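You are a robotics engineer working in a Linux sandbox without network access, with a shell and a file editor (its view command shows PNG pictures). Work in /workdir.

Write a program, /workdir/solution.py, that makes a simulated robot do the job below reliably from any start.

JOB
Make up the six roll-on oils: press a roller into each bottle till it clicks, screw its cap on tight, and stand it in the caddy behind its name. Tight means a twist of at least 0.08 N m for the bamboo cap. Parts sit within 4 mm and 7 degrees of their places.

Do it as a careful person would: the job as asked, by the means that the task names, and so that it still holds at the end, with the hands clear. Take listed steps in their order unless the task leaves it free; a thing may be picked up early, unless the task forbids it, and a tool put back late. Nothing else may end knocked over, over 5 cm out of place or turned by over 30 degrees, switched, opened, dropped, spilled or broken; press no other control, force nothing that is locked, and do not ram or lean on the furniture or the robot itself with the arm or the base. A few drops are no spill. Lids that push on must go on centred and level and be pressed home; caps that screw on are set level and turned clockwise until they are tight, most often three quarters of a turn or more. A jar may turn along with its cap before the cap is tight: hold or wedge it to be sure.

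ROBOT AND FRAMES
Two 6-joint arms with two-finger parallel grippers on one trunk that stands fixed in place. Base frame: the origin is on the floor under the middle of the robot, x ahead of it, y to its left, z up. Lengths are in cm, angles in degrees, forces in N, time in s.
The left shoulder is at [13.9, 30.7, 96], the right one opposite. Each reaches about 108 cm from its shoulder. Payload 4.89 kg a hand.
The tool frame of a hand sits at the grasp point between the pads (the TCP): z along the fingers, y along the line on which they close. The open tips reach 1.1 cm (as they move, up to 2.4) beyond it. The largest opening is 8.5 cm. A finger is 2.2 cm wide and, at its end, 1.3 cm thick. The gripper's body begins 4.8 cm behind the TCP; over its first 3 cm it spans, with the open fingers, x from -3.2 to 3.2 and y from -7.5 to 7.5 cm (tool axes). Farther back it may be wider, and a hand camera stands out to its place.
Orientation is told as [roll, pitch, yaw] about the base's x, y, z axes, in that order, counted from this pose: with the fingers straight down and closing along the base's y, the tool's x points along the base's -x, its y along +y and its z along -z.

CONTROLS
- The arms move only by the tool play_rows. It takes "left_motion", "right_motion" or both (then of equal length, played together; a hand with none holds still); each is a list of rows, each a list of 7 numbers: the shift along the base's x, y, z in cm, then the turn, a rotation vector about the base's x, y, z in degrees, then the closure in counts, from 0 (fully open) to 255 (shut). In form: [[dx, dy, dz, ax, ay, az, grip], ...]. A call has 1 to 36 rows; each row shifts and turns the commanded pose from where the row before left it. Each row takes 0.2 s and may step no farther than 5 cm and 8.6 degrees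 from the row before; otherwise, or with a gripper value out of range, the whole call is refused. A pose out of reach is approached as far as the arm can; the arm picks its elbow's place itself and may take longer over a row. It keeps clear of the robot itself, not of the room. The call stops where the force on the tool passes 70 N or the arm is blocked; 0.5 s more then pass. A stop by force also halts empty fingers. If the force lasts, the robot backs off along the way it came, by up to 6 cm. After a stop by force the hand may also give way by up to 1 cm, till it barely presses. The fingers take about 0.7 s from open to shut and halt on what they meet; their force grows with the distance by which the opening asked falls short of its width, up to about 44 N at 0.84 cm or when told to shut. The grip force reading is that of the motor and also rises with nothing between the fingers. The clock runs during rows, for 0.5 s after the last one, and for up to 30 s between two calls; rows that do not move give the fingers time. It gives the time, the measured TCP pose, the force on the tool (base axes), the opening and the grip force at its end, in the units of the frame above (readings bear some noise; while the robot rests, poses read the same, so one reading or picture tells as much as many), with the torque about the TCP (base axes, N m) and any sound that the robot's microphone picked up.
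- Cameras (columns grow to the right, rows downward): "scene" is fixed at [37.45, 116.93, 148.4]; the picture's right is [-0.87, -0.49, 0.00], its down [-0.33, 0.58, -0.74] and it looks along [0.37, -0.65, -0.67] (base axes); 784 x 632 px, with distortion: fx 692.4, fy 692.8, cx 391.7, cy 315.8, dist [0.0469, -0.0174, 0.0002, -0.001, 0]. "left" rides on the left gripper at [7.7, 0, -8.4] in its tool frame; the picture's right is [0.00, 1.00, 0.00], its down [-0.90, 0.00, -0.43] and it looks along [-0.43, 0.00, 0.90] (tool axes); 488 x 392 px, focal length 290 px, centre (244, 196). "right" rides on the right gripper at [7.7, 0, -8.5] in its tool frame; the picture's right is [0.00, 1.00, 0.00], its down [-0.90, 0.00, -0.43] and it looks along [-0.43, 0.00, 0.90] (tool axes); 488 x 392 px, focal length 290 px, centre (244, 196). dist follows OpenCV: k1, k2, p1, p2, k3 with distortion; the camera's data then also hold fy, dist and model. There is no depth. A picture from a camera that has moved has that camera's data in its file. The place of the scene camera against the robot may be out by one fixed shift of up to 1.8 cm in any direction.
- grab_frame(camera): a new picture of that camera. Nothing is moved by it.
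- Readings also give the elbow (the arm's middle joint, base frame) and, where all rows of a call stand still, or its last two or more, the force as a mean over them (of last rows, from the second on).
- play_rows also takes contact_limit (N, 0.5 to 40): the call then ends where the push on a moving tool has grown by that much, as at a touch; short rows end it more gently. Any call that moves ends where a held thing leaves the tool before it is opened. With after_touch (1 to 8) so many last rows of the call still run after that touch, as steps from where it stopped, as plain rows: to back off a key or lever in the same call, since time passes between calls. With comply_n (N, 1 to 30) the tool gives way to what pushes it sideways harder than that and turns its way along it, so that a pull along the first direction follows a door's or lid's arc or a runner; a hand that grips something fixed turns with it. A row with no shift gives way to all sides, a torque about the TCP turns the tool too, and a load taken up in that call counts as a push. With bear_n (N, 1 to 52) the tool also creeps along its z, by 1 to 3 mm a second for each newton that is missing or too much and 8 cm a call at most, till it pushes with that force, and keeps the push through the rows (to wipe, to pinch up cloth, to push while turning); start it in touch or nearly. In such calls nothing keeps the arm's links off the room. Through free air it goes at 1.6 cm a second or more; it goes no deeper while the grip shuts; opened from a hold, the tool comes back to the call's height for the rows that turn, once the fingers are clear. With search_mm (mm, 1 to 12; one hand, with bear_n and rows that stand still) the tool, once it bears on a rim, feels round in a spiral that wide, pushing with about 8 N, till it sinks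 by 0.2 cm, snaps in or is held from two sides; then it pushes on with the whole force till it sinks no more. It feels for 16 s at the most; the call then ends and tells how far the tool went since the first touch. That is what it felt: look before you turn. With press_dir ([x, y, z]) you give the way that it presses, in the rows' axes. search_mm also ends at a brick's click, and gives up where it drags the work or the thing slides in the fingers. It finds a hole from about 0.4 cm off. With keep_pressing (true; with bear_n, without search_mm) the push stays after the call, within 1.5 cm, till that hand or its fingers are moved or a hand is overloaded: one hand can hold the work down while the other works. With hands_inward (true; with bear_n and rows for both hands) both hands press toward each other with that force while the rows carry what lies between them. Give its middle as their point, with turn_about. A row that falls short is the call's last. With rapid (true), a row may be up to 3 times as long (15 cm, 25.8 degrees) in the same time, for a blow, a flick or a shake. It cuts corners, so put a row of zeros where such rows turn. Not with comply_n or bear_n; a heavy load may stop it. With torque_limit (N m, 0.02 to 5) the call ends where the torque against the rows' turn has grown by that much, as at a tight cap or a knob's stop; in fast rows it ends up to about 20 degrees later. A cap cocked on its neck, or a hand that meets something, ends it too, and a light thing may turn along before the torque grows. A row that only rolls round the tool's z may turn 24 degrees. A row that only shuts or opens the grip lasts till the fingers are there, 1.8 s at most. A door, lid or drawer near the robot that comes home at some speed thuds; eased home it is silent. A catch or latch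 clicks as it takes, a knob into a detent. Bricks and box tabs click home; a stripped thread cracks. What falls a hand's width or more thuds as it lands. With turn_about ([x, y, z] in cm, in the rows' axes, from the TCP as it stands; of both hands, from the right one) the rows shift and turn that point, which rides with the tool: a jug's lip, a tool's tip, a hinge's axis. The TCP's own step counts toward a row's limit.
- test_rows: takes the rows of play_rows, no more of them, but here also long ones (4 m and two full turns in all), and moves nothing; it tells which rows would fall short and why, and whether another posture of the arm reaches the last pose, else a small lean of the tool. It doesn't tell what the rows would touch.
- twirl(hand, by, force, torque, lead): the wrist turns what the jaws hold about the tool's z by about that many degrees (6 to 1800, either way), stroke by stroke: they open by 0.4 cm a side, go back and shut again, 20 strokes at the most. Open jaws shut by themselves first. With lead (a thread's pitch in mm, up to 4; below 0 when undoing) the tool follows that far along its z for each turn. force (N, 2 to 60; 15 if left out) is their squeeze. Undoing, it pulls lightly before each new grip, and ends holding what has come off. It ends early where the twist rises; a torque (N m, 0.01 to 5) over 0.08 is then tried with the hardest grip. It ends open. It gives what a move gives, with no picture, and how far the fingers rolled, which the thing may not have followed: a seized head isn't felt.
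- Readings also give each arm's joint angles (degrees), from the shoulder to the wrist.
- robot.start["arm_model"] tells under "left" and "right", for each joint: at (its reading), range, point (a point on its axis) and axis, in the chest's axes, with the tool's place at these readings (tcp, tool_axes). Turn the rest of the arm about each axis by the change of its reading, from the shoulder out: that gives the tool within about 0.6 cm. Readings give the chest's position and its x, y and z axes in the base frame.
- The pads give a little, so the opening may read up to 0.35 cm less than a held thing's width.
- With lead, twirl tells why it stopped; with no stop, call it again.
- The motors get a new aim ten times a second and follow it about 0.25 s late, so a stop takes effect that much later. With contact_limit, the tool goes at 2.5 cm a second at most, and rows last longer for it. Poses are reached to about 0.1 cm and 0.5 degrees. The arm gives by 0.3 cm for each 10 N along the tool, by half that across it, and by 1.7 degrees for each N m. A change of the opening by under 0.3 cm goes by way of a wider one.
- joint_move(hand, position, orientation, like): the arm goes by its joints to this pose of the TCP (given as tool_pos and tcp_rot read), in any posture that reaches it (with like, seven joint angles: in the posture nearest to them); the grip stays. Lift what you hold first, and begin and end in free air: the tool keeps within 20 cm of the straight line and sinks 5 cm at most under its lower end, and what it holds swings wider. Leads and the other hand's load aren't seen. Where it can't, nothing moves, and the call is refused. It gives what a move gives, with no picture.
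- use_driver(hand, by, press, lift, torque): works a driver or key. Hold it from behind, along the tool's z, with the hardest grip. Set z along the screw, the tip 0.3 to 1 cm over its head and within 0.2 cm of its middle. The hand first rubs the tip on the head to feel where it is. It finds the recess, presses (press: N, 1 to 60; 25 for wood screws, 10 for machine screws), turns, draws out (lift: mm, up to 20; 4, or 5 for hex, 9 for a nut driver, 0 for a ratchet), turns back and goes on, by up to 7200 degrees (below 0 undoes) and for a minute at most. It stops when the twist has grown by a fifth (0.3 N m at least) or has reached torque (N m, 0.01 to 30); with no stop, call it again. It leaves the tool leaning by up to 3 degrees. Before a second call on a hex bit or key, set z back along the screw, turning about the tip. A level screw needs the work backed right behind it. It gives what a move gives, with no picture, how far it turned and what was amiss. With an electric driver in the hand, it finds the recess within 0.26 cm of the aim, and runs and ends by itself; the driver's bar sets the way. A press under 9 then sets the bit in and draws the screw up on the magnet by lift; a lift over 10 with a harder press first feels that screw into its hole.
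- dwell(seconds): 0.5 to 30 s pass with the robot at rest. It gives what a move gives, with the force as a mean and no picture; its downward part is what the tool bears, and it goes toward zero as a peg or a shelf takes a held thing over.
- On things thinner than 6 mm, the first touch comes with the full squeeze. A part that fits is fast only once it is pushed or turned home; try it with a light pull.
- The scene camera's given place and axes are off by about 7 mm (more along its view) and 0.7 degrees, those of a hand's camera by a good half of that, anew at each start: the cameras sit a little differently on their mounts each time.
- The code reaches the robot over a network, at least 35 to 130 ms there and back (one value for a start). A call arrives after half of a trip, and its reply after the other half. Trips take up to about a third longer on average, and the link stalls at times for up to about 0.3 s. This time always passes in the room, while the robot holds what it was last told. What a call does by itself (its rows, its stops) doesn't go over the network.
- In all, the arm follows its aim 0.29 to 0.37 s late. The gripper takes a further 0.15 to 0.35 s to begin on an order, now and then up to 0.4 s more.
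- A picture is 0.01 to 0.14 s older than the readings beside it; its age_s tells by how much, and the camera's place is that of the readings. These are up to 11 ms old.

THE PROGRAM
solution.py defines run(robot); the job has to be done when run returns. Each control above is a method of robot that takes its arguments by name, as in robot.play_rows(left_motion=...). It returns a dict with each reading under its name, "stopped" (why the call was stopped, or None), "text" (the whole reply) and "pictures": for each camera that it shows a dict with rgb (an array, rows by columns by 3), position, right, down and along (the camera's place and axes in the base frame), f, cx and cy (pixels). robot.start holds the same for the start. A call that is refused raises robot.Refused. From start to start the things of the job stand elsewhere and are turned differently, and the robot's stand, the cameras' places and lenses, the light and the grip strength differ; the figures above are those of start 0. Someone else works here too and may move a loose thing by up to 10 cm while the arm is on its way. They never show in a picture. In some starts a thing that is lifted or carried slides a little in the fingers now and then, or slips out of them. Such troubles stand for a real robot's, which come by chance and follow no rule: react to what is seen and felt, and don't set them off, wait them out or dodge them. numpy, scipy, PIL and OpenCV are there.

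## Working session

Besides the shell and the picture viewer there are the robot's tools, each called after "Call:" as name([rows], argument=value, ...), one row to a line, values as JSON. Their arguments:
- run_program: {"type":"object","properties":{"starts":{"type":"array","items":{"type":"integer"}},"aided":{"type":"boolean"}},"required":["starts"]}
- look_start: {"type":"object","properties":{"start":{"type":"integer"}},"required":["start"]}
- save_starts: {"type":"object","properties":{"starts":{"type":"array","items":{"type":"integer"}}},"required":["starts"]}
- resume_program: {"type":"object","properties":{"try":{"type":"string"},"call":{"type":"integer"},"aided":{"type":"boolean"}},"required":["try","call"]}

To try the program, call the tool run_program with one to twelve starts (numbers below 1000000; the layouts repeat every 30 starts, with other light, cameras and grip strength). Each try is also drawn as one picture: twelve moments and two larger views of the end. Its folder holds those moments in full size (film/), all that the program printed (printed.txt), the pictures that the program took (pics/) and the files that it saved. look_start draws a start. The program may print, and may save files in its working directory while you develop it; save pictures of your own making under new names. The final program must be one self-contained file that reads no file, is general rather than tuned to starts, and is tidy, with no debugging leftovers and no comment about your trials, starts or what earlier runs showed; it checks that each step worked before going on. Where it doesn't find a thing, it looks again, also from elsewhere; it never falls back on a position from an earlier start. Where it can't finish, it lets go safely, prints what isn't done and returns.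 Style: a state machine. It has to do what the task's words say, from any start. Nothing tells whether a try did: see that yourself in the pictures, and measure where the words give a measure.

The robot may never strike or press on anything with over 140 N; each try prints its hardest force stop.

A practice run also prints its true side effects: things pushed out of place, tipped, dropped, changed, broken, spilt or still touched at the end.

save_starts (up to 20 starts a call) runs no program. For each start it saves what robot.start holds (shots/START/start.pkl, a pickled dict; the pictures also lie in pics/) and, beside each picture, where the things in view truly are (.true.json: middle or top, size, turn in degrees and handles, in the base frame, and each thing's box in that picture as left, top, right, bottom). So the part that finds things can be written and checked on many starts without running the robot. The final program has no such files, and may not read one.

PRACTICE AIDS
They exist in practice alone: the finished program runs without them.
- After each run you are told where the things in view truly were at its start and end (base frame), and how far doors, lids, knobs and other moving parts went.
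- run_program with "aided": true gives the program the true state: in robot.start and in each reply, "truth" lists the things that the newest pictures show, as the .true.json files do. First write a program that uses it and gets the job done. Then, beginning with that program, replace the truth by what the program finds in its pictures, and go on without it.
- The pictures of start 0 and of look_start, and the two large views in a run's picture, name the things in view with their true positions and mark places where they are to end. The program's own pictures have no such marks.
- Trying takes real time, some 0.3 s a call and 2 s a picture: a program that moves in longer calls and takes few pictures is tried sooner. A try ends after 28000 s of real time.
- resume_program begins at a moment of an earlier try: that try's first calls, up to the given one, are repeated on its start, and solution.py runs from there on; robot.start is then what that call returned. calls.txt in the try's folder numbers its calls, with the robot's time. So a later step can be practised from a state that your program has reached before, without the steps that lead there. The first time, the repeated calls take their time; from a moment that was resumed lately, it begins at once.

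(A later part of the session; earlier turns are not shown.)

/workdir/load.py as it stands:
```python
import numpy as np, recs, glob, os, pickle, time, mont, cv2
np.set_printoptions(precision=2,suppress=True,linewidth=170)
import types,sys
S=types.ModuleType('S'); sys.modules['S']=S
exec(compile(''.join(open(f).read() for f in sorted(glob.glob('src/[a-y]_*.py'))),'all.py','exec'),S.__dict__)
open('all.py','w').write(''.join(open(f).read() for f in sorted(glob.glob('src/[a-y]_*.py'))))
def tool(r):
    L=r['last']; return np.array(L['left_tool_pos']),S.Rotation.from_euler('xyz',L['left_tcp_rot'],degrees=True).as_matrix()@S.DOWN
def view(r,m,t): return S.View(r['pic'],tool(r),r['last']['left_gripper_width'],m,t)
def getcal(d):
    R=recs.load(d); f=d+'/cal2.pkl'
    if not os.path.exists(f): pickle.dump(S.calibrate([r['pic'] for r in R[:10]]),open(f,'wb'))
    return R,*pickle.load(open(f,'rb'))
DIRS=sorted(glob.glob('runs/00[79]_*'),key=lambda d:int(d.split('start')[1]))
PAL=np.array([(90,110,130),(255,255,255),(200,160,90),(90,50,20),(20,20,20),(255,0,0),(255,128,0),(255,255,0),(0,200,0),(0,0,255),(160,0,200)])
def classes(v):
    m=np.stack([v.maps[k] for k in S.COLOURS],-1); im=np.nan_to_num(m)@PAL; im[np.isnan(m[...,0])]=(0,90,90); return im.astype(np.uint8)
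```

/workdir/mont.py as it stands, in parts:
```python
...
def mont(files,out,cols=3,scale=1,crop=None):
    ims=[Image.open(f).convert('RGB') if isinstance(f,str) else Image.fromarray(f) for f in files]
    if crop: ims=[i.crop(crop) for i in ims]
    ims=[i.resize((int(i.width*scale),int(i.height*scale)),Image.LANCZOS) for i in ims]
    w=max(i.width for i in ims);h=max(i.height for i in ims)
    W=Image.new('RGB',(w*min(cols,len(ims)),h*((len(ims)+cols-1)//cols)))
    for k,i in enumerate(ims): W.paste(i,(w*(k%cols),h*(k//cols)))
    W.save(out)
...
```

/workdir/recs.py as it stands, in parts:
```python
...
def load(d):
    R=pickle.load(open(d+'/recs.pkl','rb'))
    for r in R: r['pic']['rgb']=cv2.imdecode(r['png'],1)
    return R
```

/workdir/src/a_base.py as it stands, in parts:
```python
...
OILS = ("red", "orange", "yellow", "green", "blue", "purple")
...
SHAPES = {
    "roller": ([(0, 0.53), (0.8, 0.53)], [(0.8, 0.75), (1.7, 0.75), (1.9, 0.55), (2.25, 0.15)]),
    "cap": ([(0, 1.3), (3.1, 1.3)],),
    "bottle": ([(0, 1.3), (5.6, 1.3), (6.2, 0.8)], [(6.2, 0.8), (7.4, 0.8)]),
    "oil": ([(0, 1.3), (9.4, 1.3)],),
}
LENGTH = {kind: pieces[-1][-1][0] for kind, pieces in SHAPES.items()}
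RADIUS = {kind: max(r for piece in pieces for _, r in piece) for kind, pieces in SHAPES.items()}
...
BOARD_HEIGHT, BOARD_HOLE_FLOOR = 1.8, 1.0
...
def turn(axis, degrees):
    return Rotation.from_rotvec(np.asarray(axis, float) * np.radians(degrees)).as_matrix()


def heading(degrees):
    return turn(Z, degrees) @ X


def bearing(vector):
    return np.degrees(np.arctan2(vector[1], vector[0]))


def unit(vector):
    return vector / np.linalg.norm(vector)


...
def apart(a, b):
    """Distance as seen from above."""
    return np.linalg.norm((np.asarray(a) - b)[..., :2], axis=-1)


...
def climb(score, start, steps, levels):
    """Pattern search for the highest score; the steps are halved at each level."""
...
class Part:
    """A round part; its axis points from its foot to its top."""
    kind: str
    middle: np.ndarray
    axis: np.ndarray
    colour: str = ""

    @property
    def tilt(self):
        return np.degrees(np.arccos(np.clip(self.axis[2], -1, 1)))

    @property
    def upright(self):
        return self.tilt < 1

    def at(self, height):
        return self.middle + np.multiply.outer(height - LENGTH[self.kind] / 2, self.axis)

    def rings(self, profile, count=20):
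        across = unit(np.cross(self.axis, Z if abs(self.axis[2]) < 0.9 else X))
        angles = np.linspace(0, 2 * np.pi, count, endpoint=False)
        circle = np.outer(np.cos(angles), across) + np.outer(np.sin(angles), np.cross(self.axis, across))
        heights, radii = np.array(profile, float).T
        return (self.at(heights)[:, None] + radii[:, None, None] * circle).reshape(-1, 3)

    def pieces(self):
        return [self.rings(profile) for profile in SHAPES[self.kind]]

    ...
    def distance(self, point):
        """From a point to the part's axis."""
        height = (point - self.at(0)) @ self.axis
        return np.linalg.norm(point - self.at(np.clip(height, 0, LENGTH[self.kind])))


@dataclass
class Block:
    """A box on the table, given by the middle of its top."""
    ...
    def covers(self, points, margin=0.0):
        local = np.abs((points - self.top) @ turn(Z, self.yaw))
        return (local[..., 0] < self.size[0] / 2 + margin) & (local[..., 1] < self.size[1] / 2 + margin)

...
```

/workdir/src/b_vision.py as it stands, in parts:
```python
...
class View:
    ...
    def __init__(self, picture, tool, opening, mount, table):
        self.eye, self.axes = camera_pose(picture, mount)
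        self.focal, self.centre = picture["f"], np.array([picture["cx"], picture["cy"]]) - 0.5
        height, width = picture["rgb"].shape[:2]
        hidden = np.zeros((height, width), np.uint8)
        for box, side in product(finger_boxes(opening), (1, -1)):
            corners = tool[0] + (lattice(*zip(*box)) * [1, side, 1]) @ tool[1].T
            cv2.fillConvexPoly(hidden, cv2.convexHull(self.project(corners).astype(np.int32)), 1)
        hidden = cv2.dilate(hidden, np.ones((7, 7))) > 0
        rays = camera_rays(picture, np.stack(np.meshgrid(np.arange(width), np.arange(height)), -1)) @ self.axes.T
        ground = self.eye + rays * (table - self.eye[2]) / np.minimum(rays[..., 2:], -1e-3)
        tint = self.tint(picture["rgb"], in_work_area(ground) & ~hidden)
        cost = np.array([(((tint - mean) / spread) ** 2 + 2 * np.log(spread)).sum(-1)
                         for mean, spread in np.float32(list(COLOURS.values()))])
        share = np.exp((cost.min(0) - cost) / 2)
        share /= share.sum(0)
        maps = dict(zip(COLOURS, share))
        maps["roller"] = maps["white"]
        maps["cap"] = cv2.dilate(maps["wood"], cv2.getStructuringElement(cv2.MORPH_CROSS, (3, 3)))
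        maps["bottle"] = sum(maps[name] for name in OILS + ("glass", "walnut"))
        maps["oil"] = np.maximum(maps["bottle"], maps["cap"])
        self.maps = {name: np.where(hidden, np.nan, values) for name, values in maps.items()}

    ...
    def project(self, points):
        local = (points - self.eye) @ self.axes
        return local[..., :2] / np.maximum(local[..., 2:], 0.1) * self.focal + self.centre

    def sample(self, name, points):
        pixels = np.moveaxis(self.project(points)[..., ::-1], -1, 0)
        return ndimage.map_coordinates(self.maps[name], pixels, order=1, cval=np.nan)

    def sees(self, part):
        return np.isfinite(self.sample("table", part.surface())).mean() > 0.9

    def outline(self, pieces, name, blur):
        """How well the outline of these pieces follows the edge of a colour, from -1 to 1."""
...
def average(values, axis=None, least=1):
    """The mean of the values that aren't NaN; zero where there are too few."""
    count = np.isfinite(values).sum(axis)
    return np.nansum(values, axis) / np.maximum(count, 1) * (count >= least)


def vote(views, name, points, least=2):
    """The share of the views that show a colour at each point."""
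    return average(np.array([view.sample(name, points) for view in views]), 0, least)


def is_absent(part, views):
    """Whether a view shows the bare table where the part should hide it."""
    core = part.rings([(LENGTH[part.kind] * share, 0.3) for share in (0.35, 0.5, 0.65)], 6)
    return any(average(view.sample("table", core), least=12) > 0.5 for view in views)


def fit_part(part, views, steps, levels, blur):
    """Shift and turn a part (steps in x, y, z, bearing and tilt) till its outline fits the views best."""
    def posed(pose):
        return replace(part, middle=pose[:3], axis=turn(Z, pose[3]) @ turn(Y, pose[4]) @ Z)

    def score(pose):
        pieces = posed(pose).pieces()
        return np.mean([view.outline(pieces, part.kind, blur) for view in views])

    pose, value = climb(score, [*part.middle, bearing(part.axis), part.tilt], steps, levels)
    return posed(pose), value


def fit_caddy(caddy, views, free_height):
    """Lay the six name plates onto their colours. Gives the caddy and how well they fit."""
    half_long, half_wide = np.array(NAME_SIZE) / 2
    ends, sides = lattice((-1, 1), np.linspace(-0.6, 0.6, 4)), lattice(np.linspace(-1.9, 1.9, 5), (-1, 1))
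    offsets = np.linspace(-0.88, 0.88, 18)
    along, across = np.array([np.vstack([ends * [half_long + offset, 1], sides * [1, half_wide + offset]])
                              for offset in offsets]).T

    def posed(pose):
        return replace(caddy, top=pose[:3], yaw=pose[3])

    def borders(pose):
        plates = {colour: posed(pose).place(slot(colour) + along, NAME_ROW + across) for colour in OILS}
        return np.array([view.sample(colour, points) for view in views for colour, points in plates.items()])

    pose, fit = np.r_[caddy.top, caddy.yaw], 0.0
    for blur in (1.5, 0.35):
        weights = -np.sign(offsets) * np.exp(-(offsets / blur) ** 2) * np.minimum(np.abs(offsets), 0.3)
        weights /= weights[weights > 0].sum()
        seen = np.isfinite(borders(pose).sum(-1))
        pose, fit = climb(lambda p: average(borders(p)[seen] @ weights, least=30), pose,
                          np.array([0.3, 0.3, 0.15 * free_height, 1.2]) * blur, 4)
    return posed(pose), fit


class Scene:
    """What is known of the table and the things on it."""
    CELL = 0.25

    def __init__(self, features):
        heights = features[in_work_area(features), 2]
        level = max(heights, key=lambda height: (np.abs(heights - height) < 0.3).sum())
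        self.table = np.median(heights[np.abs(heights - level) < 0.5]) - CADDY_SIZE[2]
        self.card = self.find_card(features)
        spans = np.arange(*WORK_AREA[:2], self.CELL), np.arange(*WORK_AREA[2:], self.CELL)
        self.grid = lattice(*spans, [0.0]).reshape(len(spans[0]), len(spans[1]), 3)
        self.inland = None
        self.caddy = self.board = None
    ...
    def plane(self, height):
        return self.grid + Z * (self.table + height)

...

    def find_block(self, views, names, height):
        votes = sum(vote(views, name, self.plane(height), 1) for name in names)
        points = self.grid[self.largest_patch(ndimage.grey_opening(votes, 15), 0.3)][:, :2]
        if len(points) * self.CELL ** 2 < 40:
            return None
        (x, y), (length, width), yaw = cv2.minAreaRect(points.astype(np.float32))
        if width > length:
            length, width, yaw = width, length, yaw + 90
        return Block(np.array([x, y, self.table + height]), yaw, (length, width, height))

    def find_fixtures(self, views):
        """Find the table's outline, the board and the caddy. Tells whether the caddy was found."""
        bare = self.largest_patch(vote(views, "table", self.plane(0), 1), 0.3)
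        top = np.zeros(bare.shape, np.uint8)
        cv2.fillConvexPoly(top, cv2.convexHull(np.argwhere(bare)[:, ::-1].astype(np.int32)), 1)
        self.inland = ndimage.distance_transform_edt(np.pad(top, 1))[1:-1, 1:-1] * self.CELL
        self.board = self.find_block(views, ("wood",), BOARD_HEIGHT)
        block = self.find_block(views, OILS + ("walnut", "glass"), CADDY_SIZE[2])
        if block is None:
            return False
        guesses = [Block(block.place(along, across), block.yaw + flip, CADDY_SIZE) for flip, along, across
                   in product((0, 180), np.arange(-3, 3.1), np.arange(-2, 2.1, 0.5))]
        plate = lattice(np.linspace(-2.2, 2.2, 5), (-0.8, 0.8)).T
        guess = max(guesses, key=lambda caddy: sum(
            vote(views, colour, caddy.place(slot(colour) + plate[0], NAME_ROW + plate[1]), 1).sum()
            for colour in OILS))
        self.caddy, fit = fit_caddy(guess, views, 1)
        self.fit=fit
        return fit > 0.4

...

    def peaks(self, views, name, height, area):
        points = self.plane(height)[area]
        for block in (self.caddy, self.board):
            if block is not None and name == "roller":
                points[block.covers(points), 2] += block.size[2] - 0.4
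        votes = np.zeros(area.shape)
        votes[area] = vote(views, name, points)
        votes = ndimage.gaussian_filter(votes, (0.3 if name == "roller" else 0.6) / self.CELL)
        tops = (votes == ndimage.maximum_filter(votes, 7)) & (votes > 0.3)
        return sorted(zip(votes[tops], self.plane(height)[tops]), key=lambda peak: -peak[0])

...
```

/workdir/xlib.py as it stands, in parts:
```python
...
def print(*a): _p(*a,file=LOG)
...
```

```bash
cd /workdir && python - <<'E'
s=open('src/b_vision.py').read()
a=s.index('        maps["roller"]'); b=s.index('        self.maps = {name')
s=s[:a]+'''        wood = cv2.dilate(maps["wood"], cv2.getStructuringElement(cv2.MORPH_CROSS, (3, 3)))
        maps["cap"] = np.maximum(wood, ndimage.binary_erosion(ndimage.binary_fill_holes(wood > 0.5)))
        maps["roller"] = maps["white"]
        maps["bottle"] = maps["oil"] = 1 - maps["table"]
        maps["dark"] = sum(maps[name] for name in OILS + ("glass", "walnut"))
'''+s[b:]
s=s.replace('''    def find_block(self, views, names, height):
        votes = sum(vote(views, name, self.plane(height), 1) for name in names)
''','''    def find_block(self, views, name, height):
        votes = vote(views, name, self.plane(height), 1)
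''').replace('''("wood",), BOARD''','''"wood", BOARD''').replace('''OILS + ("walnut", "glass"), CADDY''','''"dark", CADDY''')
a=s.index('def fit_part'); b=s.index('def fit_caddy')
s=s[:a]+'''def outline_score(part, views, blur):
    pieces = part.pieces()
    return np.mean([view.outline(pieces, part.kind, blur) for view in views])


def fit_part(part, views, steps, levels, blur=0.25):
    """Shift and turn a part (steps in x, y, z, bearing and tilt) till its outline fits the views best."""
    def posed(pose):
        return replace(part, middle=pose[:3], axis=turn(Z, pose[3]) @ turn(Y, pose[4]) @ Z)

    start = [*part.middle, bearing(part.axis), part.tilt]
    pose, fit = climb(lambda pose: outline_score(posed(pose), views, blur), start, steps, levels)
    return posed(pose), fit


def best_fit(fits):
    return max(fits, key=lambda fit: fit[1])


def label_colour(part, views):
    """The colour of a bottle's label, or "" where none shows."""
    heights = np.linspace(2.2, 4.8, 4)
    points = part.rings([(height, RADIUS[part.kind]) for height in heights])
    normals = (points - np.repeat(part.at(heights), len(points) // len(heights), 0)) / RADIUS[part.kind]
    facing = np.array([np.maximum(normals @ unit(view.eye - part.middle), 0) ** 2 for view in views])
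    shares = {colour: np.array([view.sample(colour, points) for view in views]) for colour in OILS}
    colour = max(OILS, key=lambda name: np.nansum(shares[name] * facing))
    return colour if np.nansum(shares[colour] * facing) > 0.3 * facing[np.isfinite(shares[colour])].sum() else ""


def wooden_end_up(part, views):
    """A cap looks the same either way round but for its end faces, of which the top alone is wooden."""
    evidence = 0.0
    for view, (height, sign) in product(views, ((0, -1), (LENGTH[part.kind], 1))):
        facing = sign * part.axis @ unit(view.eye - part.at(height))
        if facing > 0.2:
            evidence += sign * facing * average(view.sample("wood", part.rings([(height, 0.4)], 8)) - 0.5)
    return part if evidence >= 0 else replace(part, axis=-part.axis)


'''+s[b:]
a=s.index('    def peaks(self')
s=s[:a]+'''    def peaks(self, views, kind, area):
        """The places where the views agree on the colour of a kind of part, the best first."""
        name, height, smooth = {"roller": ("roller", 1.0, 0.3), "cap": ("cap", 1.5, 0.6)}.get(kind, ("dark", 2.0, 0.6))
        points = self.plane(height)
        for block in filter(None, (self.caddy, self.board)):
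            if kind == "roller":
                points[block.covers(points), 2] += block.size[2] - 0.4
            elif kind == "cap" or block is self.caddy:
                area = area & ~block.covers(points, 0.3)
        votes = np.zeros(area.shape)
        votes[area] = vote(views, name, points[area]) - vote(views, "table", points[area])
        votes = ndimage.gaussian_filter(np.maximum(votes, 0), smooth / self.CELL)
        tops = (votes == ndimage.maximum_filter(votes, 7)) & (votes > 0.25)
        return points[tops][np.argsort(-votes[tops])]

    def pose_at(self, kind, point, views):
        """The pose in which a part near this point fits the views best, and how well it does."""
        ground = self.ground(point)
        floors = [ground, self.table + BOARD_HOLE_FLOOR] if ground > self.table and kind == "roller" else [ground]
        standing = [Part(kind, np.r_[point[:2], floor + LENGTH[kind] / 2], Z) for floor in floors]
        views = [view for view in views if view.sees(standing[0])]
        views = sorted(views, key=lambda view: np.linalg.norm(view.eye - point))[:4]
        if len(views) < 2:
            return standing[0], 0.0
        rough, _ = best_fit(fit_part(part, views, (0.4, 0.4, 0, 0, 0), 2, 0.4) for part in standing)
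        upright, upright_fit = fit_part(rough, views, (0.1, 0.1, 0, 0, 0), 3)
        if upright_fit > SURE_FIT[kind]:
            return upright, upright_fit
        rests = [(90, RADIUS[kind])] + [(135, 0.9)] * (kind == "roller")
        shifts = np.linspace(-0.25, 0.25, 5) * LENGTH[kind]
        guesses = [Part(kind, np.r_[point[:2], ground + height] + heading(yaw) * shift,
                        turn(Z, yaw) @ turn(Y, tilt) @ Z)
                   for (tilt, height), yaw, shift in product(rests, range(0, 360, 15), shifts)]
        guesses.sort(key=lambda part: -outline_score(part, views[:2], 0.4))
        guesses = guesses[:4] + [replace(part, axis=part.axis * [-1, -1, 1]) for part in guesses[:2]]
        rough, _ = best_fit(fit_part(part, views, (0.3, 0.3, 0, 8, 0), 2) for part in guesses)
        fallen, fallen_fit = fit_part(rough, views, (0.1, 0.1, 0, 4, 0), 3)
        propped, propped_fit = fit_part(fallen, views, (0.2, 0.2, 0.2, 4, 6), 3)
        return best_fit([(upright, upright_fit), (fallen, fallen_fit - 0.02), (propped, propped_fit - 0.07)])

    def detect(self, views, area, capped, known):
        """The loose parts that the views show in an area, apart from the known ones."""
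        found = []
        for kind in ("oil",) * bool(capped) + ("bottle", "cap", "roller"):
            for point in self.peaks(views, kind, area):
                if any(part.distance(point) < RADIUS[part.kind] + 0.4 for part in found + known):
                    continue
                part, fit = self.pose_at(kind, point, views)
                LOG.append((kind,point,part,fit))
                if fit < FAIR_FIT or is_absent(part, views):
                    continue
                if kind in ("cap", "oil"):
                    part = wooden_end_up(part, views)
                if kind in ("bottle", "oil"):
                    part.colour = label_colour(part, views)
                    if not part.colour or (part.colour in capped) != (kind == "oil"):
                        continue
                if not any(other.overlaps(part) for other in found + known):
                    part.fit = fit
                    found.append(part)
        return found


LOG=[]
FAIR_FIT = 0.3
SURE_FIT = {"roller": 2, "cap": 2, "bottle": 2, "oil": 2}
'''
open('src/b_vision.py','w').write(s)
s=open('src/a_base.py').read()
s=s.replace('''self.at(np.clip(height, 0, LENGTH[self.kind])))
''','''self.at(np.clip(height, 0, LENGTH[self.kind])))

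    def overlaps(self, other):
        return min(self.distance(other.middle) / RADIUS[self.kind], other.distance(self.middle) / RADIUS[other.kind]) < 1
''')
open('src/a_base.py','w').write(s)
E
cat > t5.py <<'E'
from load import *
def draw(r,v,parts):
    im=r['pic']['rgb'].copy()
    for p in parts:
        for pc in p.pieces(): cv2.polylines(im,[cv2.convexHull((v.project(pc)*16).astype(np.int32))],True,(0,255,0),1,cv2.LINE_AA,4)
        cv2.circle(im,tuple(v.project(p.at(S.LENGTH[p.kind])).astype(int).tolist()),2,(255,0,255),-1)
    return im
def kind(t): return ([k for k in ('roller','cap','bottle') if k in t['name']]+[''])[0]
if __name__=='__main__':
  S.SURE_FIT={'roller':.6,'cap':.7,'bottle':.5,'oil':.5}
  for d in DIRS[int(sys.argv[1])::2]:
    R,m,F=getcal(d); sc=S.Scene(F); V=[view(r,m,sc.table) for r in R[:10]]; sc.find_fixtures(V); sc.table=sc.caddy.top[2]-3.2
    T={}
    for r in R[:10]:
        for t in r['truth']: T[(t['name'],*t['centre'])]=t
    t0=time.time(); S.LOG.clear()
    P=sc.detect(V,sc.inland>0,(),[]); sc.parts=P
    print(d,[sum(p.kind==k for p in P) for k in ('bottle','cap','roller')],len(S.LOG),round(time.time()-t0,1),[round(min(p.fit for p in P if p.kind==k),2) for k in ('bottle','cap','roller')],'rej',sorted([(round(l[3],2),l[0]) for l in S.LOG if not hasattr(l[2],'fit')])[-3:])
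    for t in T.values():
        if not kind(t): continue
        c=np.array(t['centre']); p=min(P,key=lambda p:S.apart(p.middle,c))
        if np.linalg.norm(p.middle-c)>.3 or p.kind!=kind(t) or not p.upright or p.colour not in t['name']: print('   BAD',t['name'],c,p)
    for p in P:
        if not p.upright or p.fit<.42: print('   odd',p,p.fit)
    pickle.dump(sc,open(d+'/scene.pkl','wb'))
E
(python t5.py 0 > o0.txt & python t5.py 1 > o1.txt; wait; cat o0.txt o1.txt | sed 's/np.float[0-9]*//g')
```

```text
runs/007_start1 [6, 6, 6] 47 18.5 [(0.43), (0.81), (0.78)] rej [((0.24), 'roller'), ((0.25), 'roller'), ((0.25), 'roller')]
runs/007_start3 [6, 6, 6] 57 28.8 [(0.53), (0.84), (0.73)] rej [((0.24), 'roller'), ((0.28), 'roller'), ((0.28), 'roller')]
runs/007_start5 [6, 6, 5] 62 29.8 [(0.56), (0.81), (0.58)] rej [((0.23), 'roller'), ((0.24), 'cap'), ((0.25), 'roller')]
   BAD roller insert [74.2 95.5 75.1] Part(kind='roller', middle=array([82.68, 92.6 , 75.23]), axis=array([0., 0., 1.]), colour='')
   BAD roller insert [77.8 71.3 76.1] Part(kind='roller', middle=array([77.7 , 71.1 , 76.73]), axis=array([ 0.21,  0.53, -0.82]), colour='')
   odd Part(kind='roller', middle=array([77.7 , 71.1 , 76.73]), axis=array([ 0.21,  0.53, -0.82]), colour='') 0.57543486
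runs/009_start7 [6, 6, 6] 53 27.4 [(0.47), (0.82), (0.75)] rej [((0.24), 'roller'), ((0.26), 'roller'), ((0.28), 'roller')]
runs/009_start9 [6, 6, 6] 35 18.1 [(0.58), (0.88), (0.76)] rej [((0.23), 'roller'), ((0.23), 'roller'), ((0.24), 'roller')]
runs/009_start11 [6, 6, 8] 47 24.2 [(0.52), (0.85), (0.34)] rej [((0.24), 'roller'), ((0.27), 'roller'), ((0.28), 'roller')]
   BAD roller insert [64.6 96.  75.1] Part(kind='roller', middle=array([58.62, 89.04, 74.94]), axis=array([ 0.59, -0.4 , -0.71]), colour='')
   odd Part(kind='roller', middle=array([58.85, 80.7 , 74.94]), axis=array([-0.3 , -0.64, -0.71]), colour='') 0.33690915
   odd Part(kind='roller', middle=array([58.66, 86.6 , 74.94]), axis=array([ 0.63,  0.32, -0.71]), colour='') 0.34976217
   odd Part(kind='roller', middle=array([58.62, 89.04, 74.94]), axis=array([ 0.59, -0.4 , -0.71]), colour='') 0.3666881
runs/009_start13 [6, 6, 5] 48 24.8 [(0.51), (0.79), (0.72)] rej [((0.24), 'roller'), ((0.24), 'roller'), ((0.26), 'roller')]
   BAD roller insert [66.8 94.6 75.1] Part(kind='roller', middle=array([64.55, 82.75, 75.15]), axis=array([0., 0., 1.]), colour='')
runs/009_start15 [6, 6, 6] 51 17.9 [(0.5), (0.78), (0.61)] rej [((0.24), 'roller'), ((0.25), 'roller'), ((0.28), 'bottle')]
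runs/007_start2 [6, 6, 6] 52 20.9 [(0.5), (0.83), (0.8)] rej [((0.24), 'roller'), ((0.24), 'roller'), ((0.25), 'roller')]
runs/007_start4 [5, 6, 6] 44 26.5 [(0.54), (0.82), (0.67)] rej [((0.27), 'roller'), ((0.29), 'roller'), ((0.72), 'bottle')]
   BAD green roll-on bottle [66.9 48.7 77.7] Part(kind='roller', middle=array([70.65, 53.25, 75.  ]), axis=array([0., 0., 1.]), colour='')
runs/007_start6 [5, 6, 5] 51 31.5 [(0.54), (0.75), (0.59)] rej [((0.26), 'roller'), ((0.28), 'roller'), ((0.61), 'bottle')]
   BAD blue roll-on bottle [68.7 46.8 77.7] Part(kind='roller', middle=array([73.95, 50.47, 75.11]), axis=array([0., 0., 1.]), colour='')
runs/009_start8 [6, 6, 6] 48 26.6 [(0.56), (0.84), (0.8)] rej [((0.17), 'roller'), ((0.18), 'roller'), ((0.2), 'roller')]
runs/009_start10 [6, 6, 6] 37 16.4 [(0.55), (0.76), (0.72)] rej [((0.21), 'roller'), ((0.23), 'roller'), ((0.26), 'roller')]
runs/009_start12 [6, 6, 6] 41 20.6 [(0.53), (0.7), (0.63)] rej [((0.24), 'roller'), ((0.25), 'roller'), ((0.25), 'roller')]
runs/009_start14 [6, 6, 6] 54 26.7 [(0.53), (0.79), (0.74)] rej [((0.23), 'roller'), ((0.24), 'roller'), ((0.24), 'roller')]
runs/009_start16 [6, 5, 7] 48 19.6 [(0.55), (0.86), (0.35)] rej [((0.17), 'bottle'), ((0.18), 'bottle'), ((0.21), 'roller')]
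   BAD roller insert [71.2 97.4 75.1] Part(kind='roller', middle=array([84.13, 80.18, 75.22]), axis=array([0., 0., 1.]), colour='')
   BAD bamboo cap [81.9  9.1 75.6] Part(kind='cap', middle=array([84.  , 16.1 , 75.65]), axis=array([0., 0., 1.]), colour='')
   odd Part(kind='roller', middle=array([58.88, 24.3 , 75.  ]), axis=array([-0.26,  0.66, -0.71]), colour='') 0.34592357
   odd Part(kind='roller', middle=array([58.83, 18.22, 75.  ]), axis=array([-0.33,  0.62, -0.71]), colour='') 0.36205402
```

```bash
cd /workdir && python - <<'E'
s=open('src/a_base.py').read()
s=s.replace('''    colour: str = ""
''','''    colour: str = ""
    floor: float = 0.0  # the height of the surface that it stands on or in
''')
s=s.replace('''        return [self.rings(profile) for profile in SHAPES[self.kind]]''','''        return [np.maximum(self.rings(profile), [-np.inf, -np.inf, self.floor]) for profile in SHAPES[self.kind]]''')
open('src/a_base.py','w').write(s)
s=open('src/b_vision.py').read()
s=s.replace("floor + LENGTH[kind] / 2], Z) for floor in floors]","foot + LENGTH[kind] / 2], Z, floor=ground) for foot in feet]").replace("floors = [ground,","feet = [ground,")
s=s.replace("        if upright_fit > SURE_FIT[kind]:","        self.up=upright_fit\n        if upright_fit > SURE_FIT[kind]:")
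s=s.replace("LOG.append((kind,point,part,fit))","LOG.append((kind,point,part,fit,self.up)); part.up=self.up")
s=s.replace("    CELL = 0.25\n","    CELL = 0.25\n    up=0\n")
open('src/b_vision.py','w').write(s)
E
cat > t6.py <<'E'
from t5 import *
out=[];rej=[]
for d in DIRS[6+int(sys.argv[1])::2]:
    R,m,F=getcal(d); sc=pickle.load(open(d+'/scene.pkl','rb')); sc.inland=np.maximum(sc.inland,(sc.grid[...,0]>62)*(sc.grid[...,0]<90)*(sc.grid[...,1]>80)*3)
    for i,r in enumerate(R[:-1]):
        if r['tag'].startswith('fallen') and R[i+1]['tag']==r['tag']:
            V=[view(q,m,sc.table) for q in R[i:i+2]]; k=r['tag'].split()[1]; q=tool(r)[0]
            S.LOG.clear(); P=sc.detect(V,(sc.inland>1.5)&(S.apart(sc.grid,q)<12),(),[])
            rej+=[(l[0],round(float(l[3]),2),round(float(l[4]),2)) for l in S.LOG if not hasattr(l[2],'fit') and l[3]>0]
            for t in R[i+1]['truth']:
                c=np.array(t['centre'])
                if kind(t)==k and S.apart(c,q)<11 and all(v.sees(S.Part(k,c,S.Z)) for v in V):
                    moved=min(np.linalg.norm(c-u['centre']) for u in r['truth'])
                    p=min(P,key=lambda p:S.apart(p.middle,c)) if P else None
                    if p is None or S.apart(p.middle,c)>1: print(d[-7:],i,k,t['tilt'],'MISS',moved.round(2)); p=S.Part(k,c,S.Z); p.fit=0
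                    else: print(d[-7:],i,k,t['tilt'],p.kind,round(p.tilt),p.middle-c,'fit %.2f up %.2f'%(p.fit,p.up),moved.round(2),p.colour in t['name'])
                    if t['tilt']>20:
                        im=draw(R[i+1],V[1],[p] if p.fit else []); u,v=V[1].project(c).astype(int); w={'roller':30,'cap':40,'bottle':70}[k]
                        im=np.pad(im,((80,80),(80,80),(0,0)))[v+80-w:v+80+w,u+80-w:u+80+w]; out.append(cv2.resize(im,(200,200),interpolation=cv2.INTER_CUBIC))
print(sorted(rej,key=lambda r:-r[1])[:12],len(rej))
pickle.dump(out,open(f'v/o{sys.argv[1]}.pkl','wb'))
E
(python t6.py 0 > o0.txt & python t6.py 1 > o1.txt; wait; cat o0.txt o1.txt | sort -k3,4 ); python -c "
import pickle,mont
mont.mont(pickle.load(open('v/o0.pkl','rb'))+pickle.load(open('v/o1.pkl','rb')),'v/a.png',9)"
```

```text
_start7 43 bottle 0 bottle 0 [-0.03 -0.08 -0.08] fit 0.59 up 0.59 0.0 True
_start7 50 bottle 90 bottle 90 [-0.05 -0.08 -0.08] fit 0.66 up 0.32 0.0 True
_start8 29 cap 0 cap 0 [-0.05  0.1  -0.12] fit 0.86 up 0.86 0.0 True
_start9 29 cap 0 cap 0 [-0.    0.    0.04] fit 0.85 up 0.85 0.0 True
_start7 29 cap 90 cap 90 [ 0.07 -0.08 -0.08] fit 0.70 up 0.49 0.0 True
_start7 36 cap 90 cap 90 [ 0.   -0.1  -0.08] fit 0.77 up 0.42 0.0 True
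_start8 15 roller 0 roller 0 [ 0.    0.05 -0.04] fit 0.90 up 0.90 0.0 True
_start8 22 roller 0 roller 0 [ 0.08  0.08 -0.04] fit 0.87 up 0.87 0.0 True
_start7 22 roller 135 roller 135 [ 0.05 -0.07 -0.08] fit 0.84 up 0.54 0.0 True
_start7 15 roller 90 roller 135 [ 0.02 -0.04  0.02] fit 0.83 up 0.63 0.0 True
_start9 15 roller 90 roller 135 [-0.    0.03  0.19] fit 0.78 up 0.65 0.0 TrueTraceback (most recent call last):
  File "/workdir/t6.py", line 16, in <module>
    else: print(d[-7:],i,k,t['tilt'],p.kind,round(p.tilt),p.middle-c,'fit %.2f up %.2f'%(p.fit,p.up),moved.round(2),p.colour in t['name'])
                                                                                               ^^^^
AttributeError: 'Part' object has no attribute 'up'
Traceback (most recent call last):
  File "/workdir/t6.py", line 16, in <module>
    else: print(d[-7:],i,k,t['tilt'],p.kind,round(p.tilt),p.middle-c,'fit %.2f up %.2f'%(p.fit,p.up),moved.round(2),p.colour in t['name'])
                                                                                               ^^^^
AttributeError: 'Part' object has no attribute 'up'
Traceback (most recent call last):
  File "<string>", line 3, in <module>
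    mont.mont(pickle.load(open('v/o0.pkl','rb'))+pickle.load(open('v/o1.pkl','rb')),'v/a.png',9)
                          ~~~~^^^^^^^^^^^^^^^^^
FileNotFoundError: [Errno 2] No such file or directory: 'v/o0.pkl'
```

View /workdir/v/a.png

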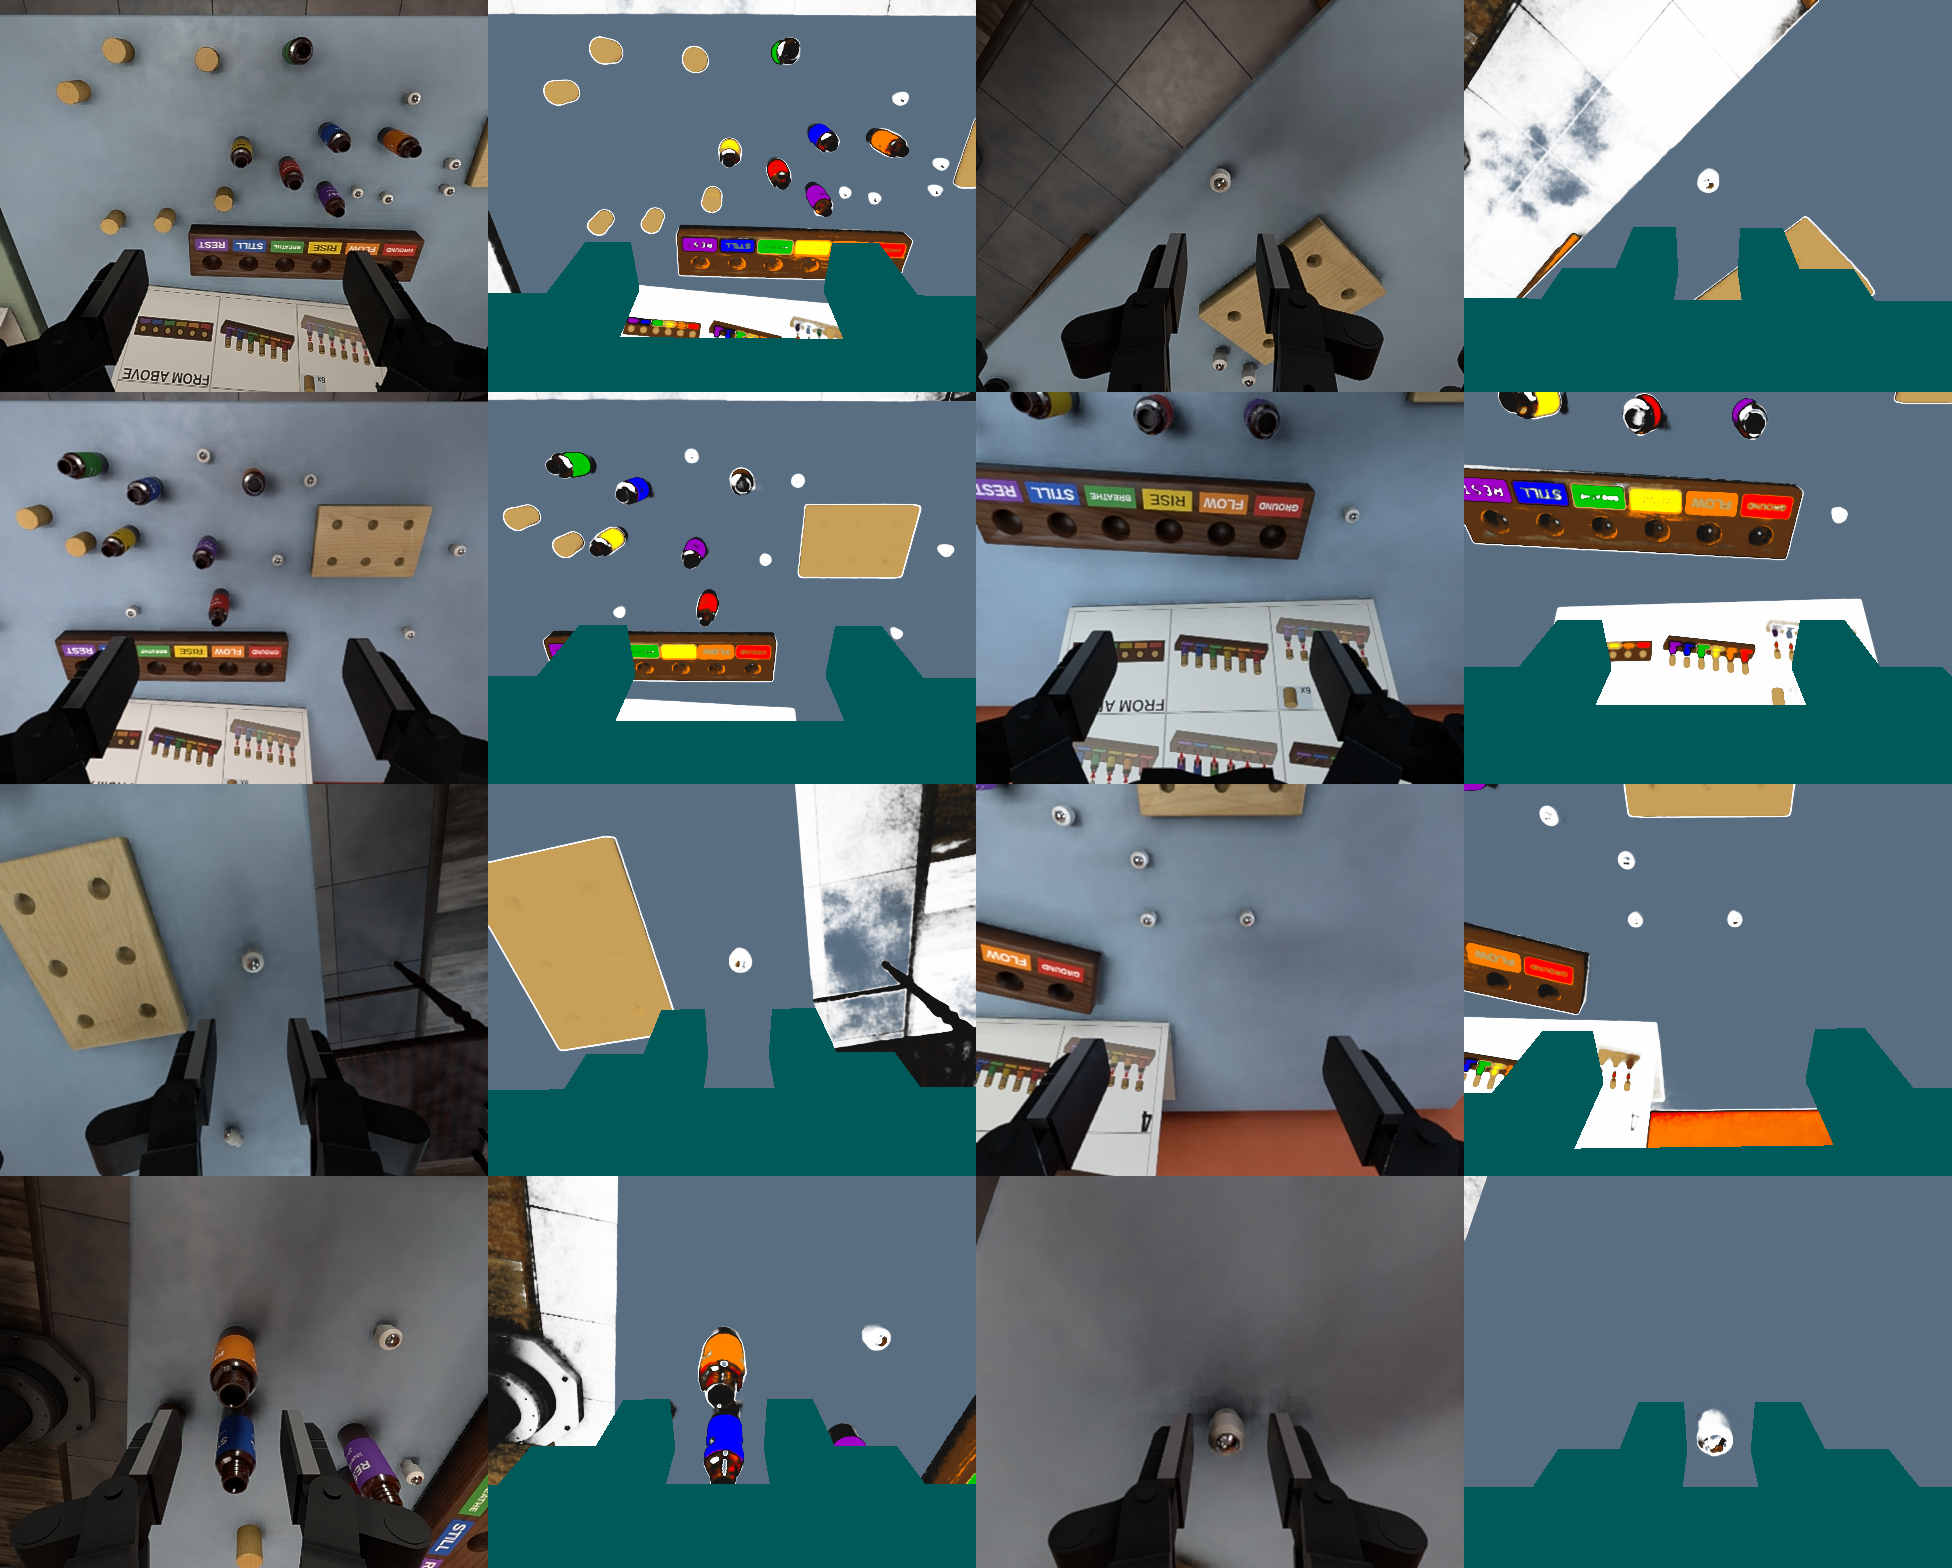

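```bash
cd /workdir && sed -i 's/; part.up=self.up//; s/part.fit = fit/part.fit = fit; part.up=self.up/' src/b_vision.py && (python t6.py 0 > o0.txt & python t6.py 1 > o1.txt; wait; cat o0.txt o1.txt | sort -k3,4 ); python -c "
import pickle,mont
mont.mont(pickle.load(open('v/o0.pkl','rb'))+pickle.load(open('v/o1.pkl','rb')),'v/a.png',9)"
```

```text
[('cap', 0.85, 0.34), ('cap', 0.78, 0.37), ('cap', 0.77, 0.37), ('cap', 0.71, 0.28), ('bottle', 0.44, 0.44), ('bottle', 0.31, 0.17), ('cap', 0.17, 0.14)] 7
[('cap', 0.86, 0.38), ('cap', 0.82, 0.57), ('cap', 0.82, 0.3), ('cap', 0.8, 0.42), ('cap', 0.29, 0.16), ('bottle', 0.25, 0.18), ('roller', 0.23, 0.19)] 7
_start7 43 bottle 0 bottle 0 [-0.03 -0.08 -0.08] fit 0.59 up 0.59 0.0 True
start10 42 bottle 0 bottle 0 [-0.08 -0.05  0.16] fit 0.55 up 0.55 0.0 True
start12 43 bottle 0 bottle 0 [-0.05  0.05  0.01] fit 0.56 up 0.56 0.0 True
start12 50 bottle 0 bottle 0 [ 0.17 -0.02  0.01] fit 0.73 up 0.73 0.0 True
start13 43 bottle 0 bottle 0 [-0.12  0.1   0.03] fit 0.62 up 0.62 0.0 True
start14 43 bottle 0 bottle 0 [-0.1   0.1   0.04] fit 0.59 up 0.59 0.0 True
_start7 50 bottle 90 bottle 90 [-0.05 -0.08 -0.08] fit 0.66 up 0.32 0.0 True
_start8 43 bottle 90 bottle 90 [-0.05  0.   -0.07] fit 0.68 up 0.13 0.0 True
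_start8 50 bottle 90 bottle 84 [-0.2   0.08  0.13] fit 0.59 up 0.32 0.0 True
_start9 43 bottle 90 bottle 90 [ 0.08 -0.06  0.09] fit 0.56 up 0.31 0.0 True
_start9 50 bottle 90 bottle 90 [-0.1   0.    0.09] fit 0.63 up 0.48 0.0 True
start10 49 bottle 90 bottle 81 [-0.16 -0.19  0.51] fit 0.66 up 0.17 0.0 True
start11 43 bottle 90 bottle 90 [-0.02  0.03  0.04] fit 0.62 up 0.27 0.0 True
start11 50 bottle 90 bottle 84 [-0.1  -0.05  0.09] fit 0.60 up 0.40 0.0 True
start13 50 bottle 90 bottle 82 [0.05 0.1  0.03] fit 0.57 up 0.11 0.0 True
start14 50 bottle 90 bottle 84 [ 0.05  0.05 -0.11] fit 0.69 up 0.21 0.0 True
start15 50 bottle 90 bottle 81 [-0.12  0.03  0.28] fit 0.57 up 0.28 0.0 True
start16 43 bottle 90 bottle 90 [ 0.01 -0.02  0.1 ] fit 0.71 up 0.09 0.0 True
start16 50 bottle 90 bottle 90 [ 0.01 -0.09  0.1 ] fit 0.58 up 0.20 0.0 True
_start8 29 cap 0 cap 0 [-0.05  0.1  -0.12] fit 0.86 up 0.86 0.0 True
_start9 29 cap 0 cap 0 [-0.    0.    0.04] fit 0.85 up 0.85 0.0 True
start10 28 cap 0 cap 0 [-0.03 -0.08  0.11] fit 0.87 up 0.87 0.0 True
start11 29 cap 0 cap 0 [-0.08 -0.08 -0.01] fit 0.89 up 0.89 0.0 True
start12 36 cap 0 cap 0 [-0.03  0.   -0.04] fit 0.89 up 0.89 0.0 True
start14 29 cap 0 cap 0 [-0.05  0.03 -0.01] fit 0.91 up 0.91 0.0 True
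start15 29 cap 0 cap 0 [-0.08  0.02 -0.07] fit 0.90 up 0.90 0.0 True
start16 29 cap 0 cap 0 [-0.03  0.03  0.05] fit 0.91 up 0.91 0.0 True
_start7 29 cap 90 cap 90 [ 0.07 -0.08 -0.08] fit 0.70 up 0.49 0.0 True
_start7 36 cap 90 cap 90 [ 0.   -0.1  -0.08] fit 0.77 up 0.42 0.0 True
_start8 36 cap 90 cap 86 [-0.08  0.03 -0.12] fit 0.77 up 0.37 0.0 True
_start9 36 cap 90 cap 90 [0.05 0.1  0.09] fit 0.80 up 0.42 0.0 True
start10 35 cap 90 cap 90 [-0.02 -0.08  0.16] fit 0.85 up 0.34 0.0 True
start11 36 cap 90 cap 90 [-0.05  0.    0.04] fit 0.81 up 0.36 0.0 True
start12 29 cap 90 cap 82 [0.05 0.   0.11] fit 0.79 up 0.38 0.0 True
start13 36 cap 90 cap 90 [-0.05  0.05  0.03] fit 0.87 up 0.26 0.0 True
start13 36 cap 90 cap 90 [-0.12  0.1   0.03] fit 0.82 up 0.40 0.0 True
start14 36 cap 90 cap 90 [-0.05  0.03  0.04] fit 0.72 up 0.28 0.0 True
start15 36 cap 90 cap 90 [ 0.02  0.08 -0.02] fit 0.86 up 0.38 0.0 True
start16 36 cap 90 cap 90 [ 0.   -0.05  0.1 ] fit 0.82 up 0.38 0.0 True
_start8 15 roller 0 roller 0 [ 0.    0.05 -0.04] fit 0.90 up 0.90 0.0 True
_start8 22 roller 0 roller 0 [ 0.08  0.08 -0.04] fit 0.87 up 0.87 0.0 True
start10 14 roller 0 roller 0 [ 0.05 -0.02  0.18] fit 0.82 up 0.82 0.0 True
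_start7 22 roller 135 roller 135 [ 0.05 -0.07 -0.08] fit 0.84 up 0.54 0.0 True
start15 22 roller 135 roller 135 [ 0.    0.02 -0.02] fit 0.89 up 0.62 0.0 True
start16 15 roller 135 roller 135 [ 0.03 -0.09  0.1 ] fit 0.87 up 0.66 0.0 True
_start7 15 roller 90 roller 135 [ 0.02 -0.04  0.02] fit 0.83 up 0.63 0.0 True
_start9 15 roller 90 roller 135 [-0.    0.03  0.19] fit 0.78 up 0.65 0.0 True
start10 21 roller 90 roller 135 [-0.03  0.    0.26] fit 0.87 up 0.67 0.0 True
start11 15 roller 90 roller 135 [-0.06 -0.07  0.14] fit 0.74 up 0.58 0.0 True
start12 15 roller 90 roller 135 [ 0.1  -0.15  0.11] fit 0.71 up 0.65 0.0 True
start12 22 roller 90 roller 135 [ 0.07 -0.02  0.11] fit 0.84 up 0.68 0.0 True
start12 22 roller 90 roller 150 [ 0.02 -0.02  0.21] fit 0.75 up 0.63 0.0 True
start13 15 roller 90 roller 114 [-0.05  0.   -0.02] fit 0.79 up 0.60 0.0 True
start13 22 roller 90 roller 123 [-0.02  0.05  0.28] fit 0.80 up 0.70 0.0 True
start14 15 roller 90 roller 135 [-0.03  0.05  0.14] fit 0.75 up 0.60 0.0 True
start14 22 roller 90 roller 120 [-0.05  0.1   0.14] fit 0.80 up 0.58 0.0 True
start15 15 roller 90 roller 135 [-0.01 -0.11  0.08] fit 0.81 up 0.62 0.0 True
start15 22 roller 90 roller 78 [ 0.07  0.02 -0.17] fit 0.72 up 0.61 0.0 True
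start16 22 roller 90 roller 69 [0.05 0.03 0.1 ] fit 0.81 up 0.62 0.0 True
```

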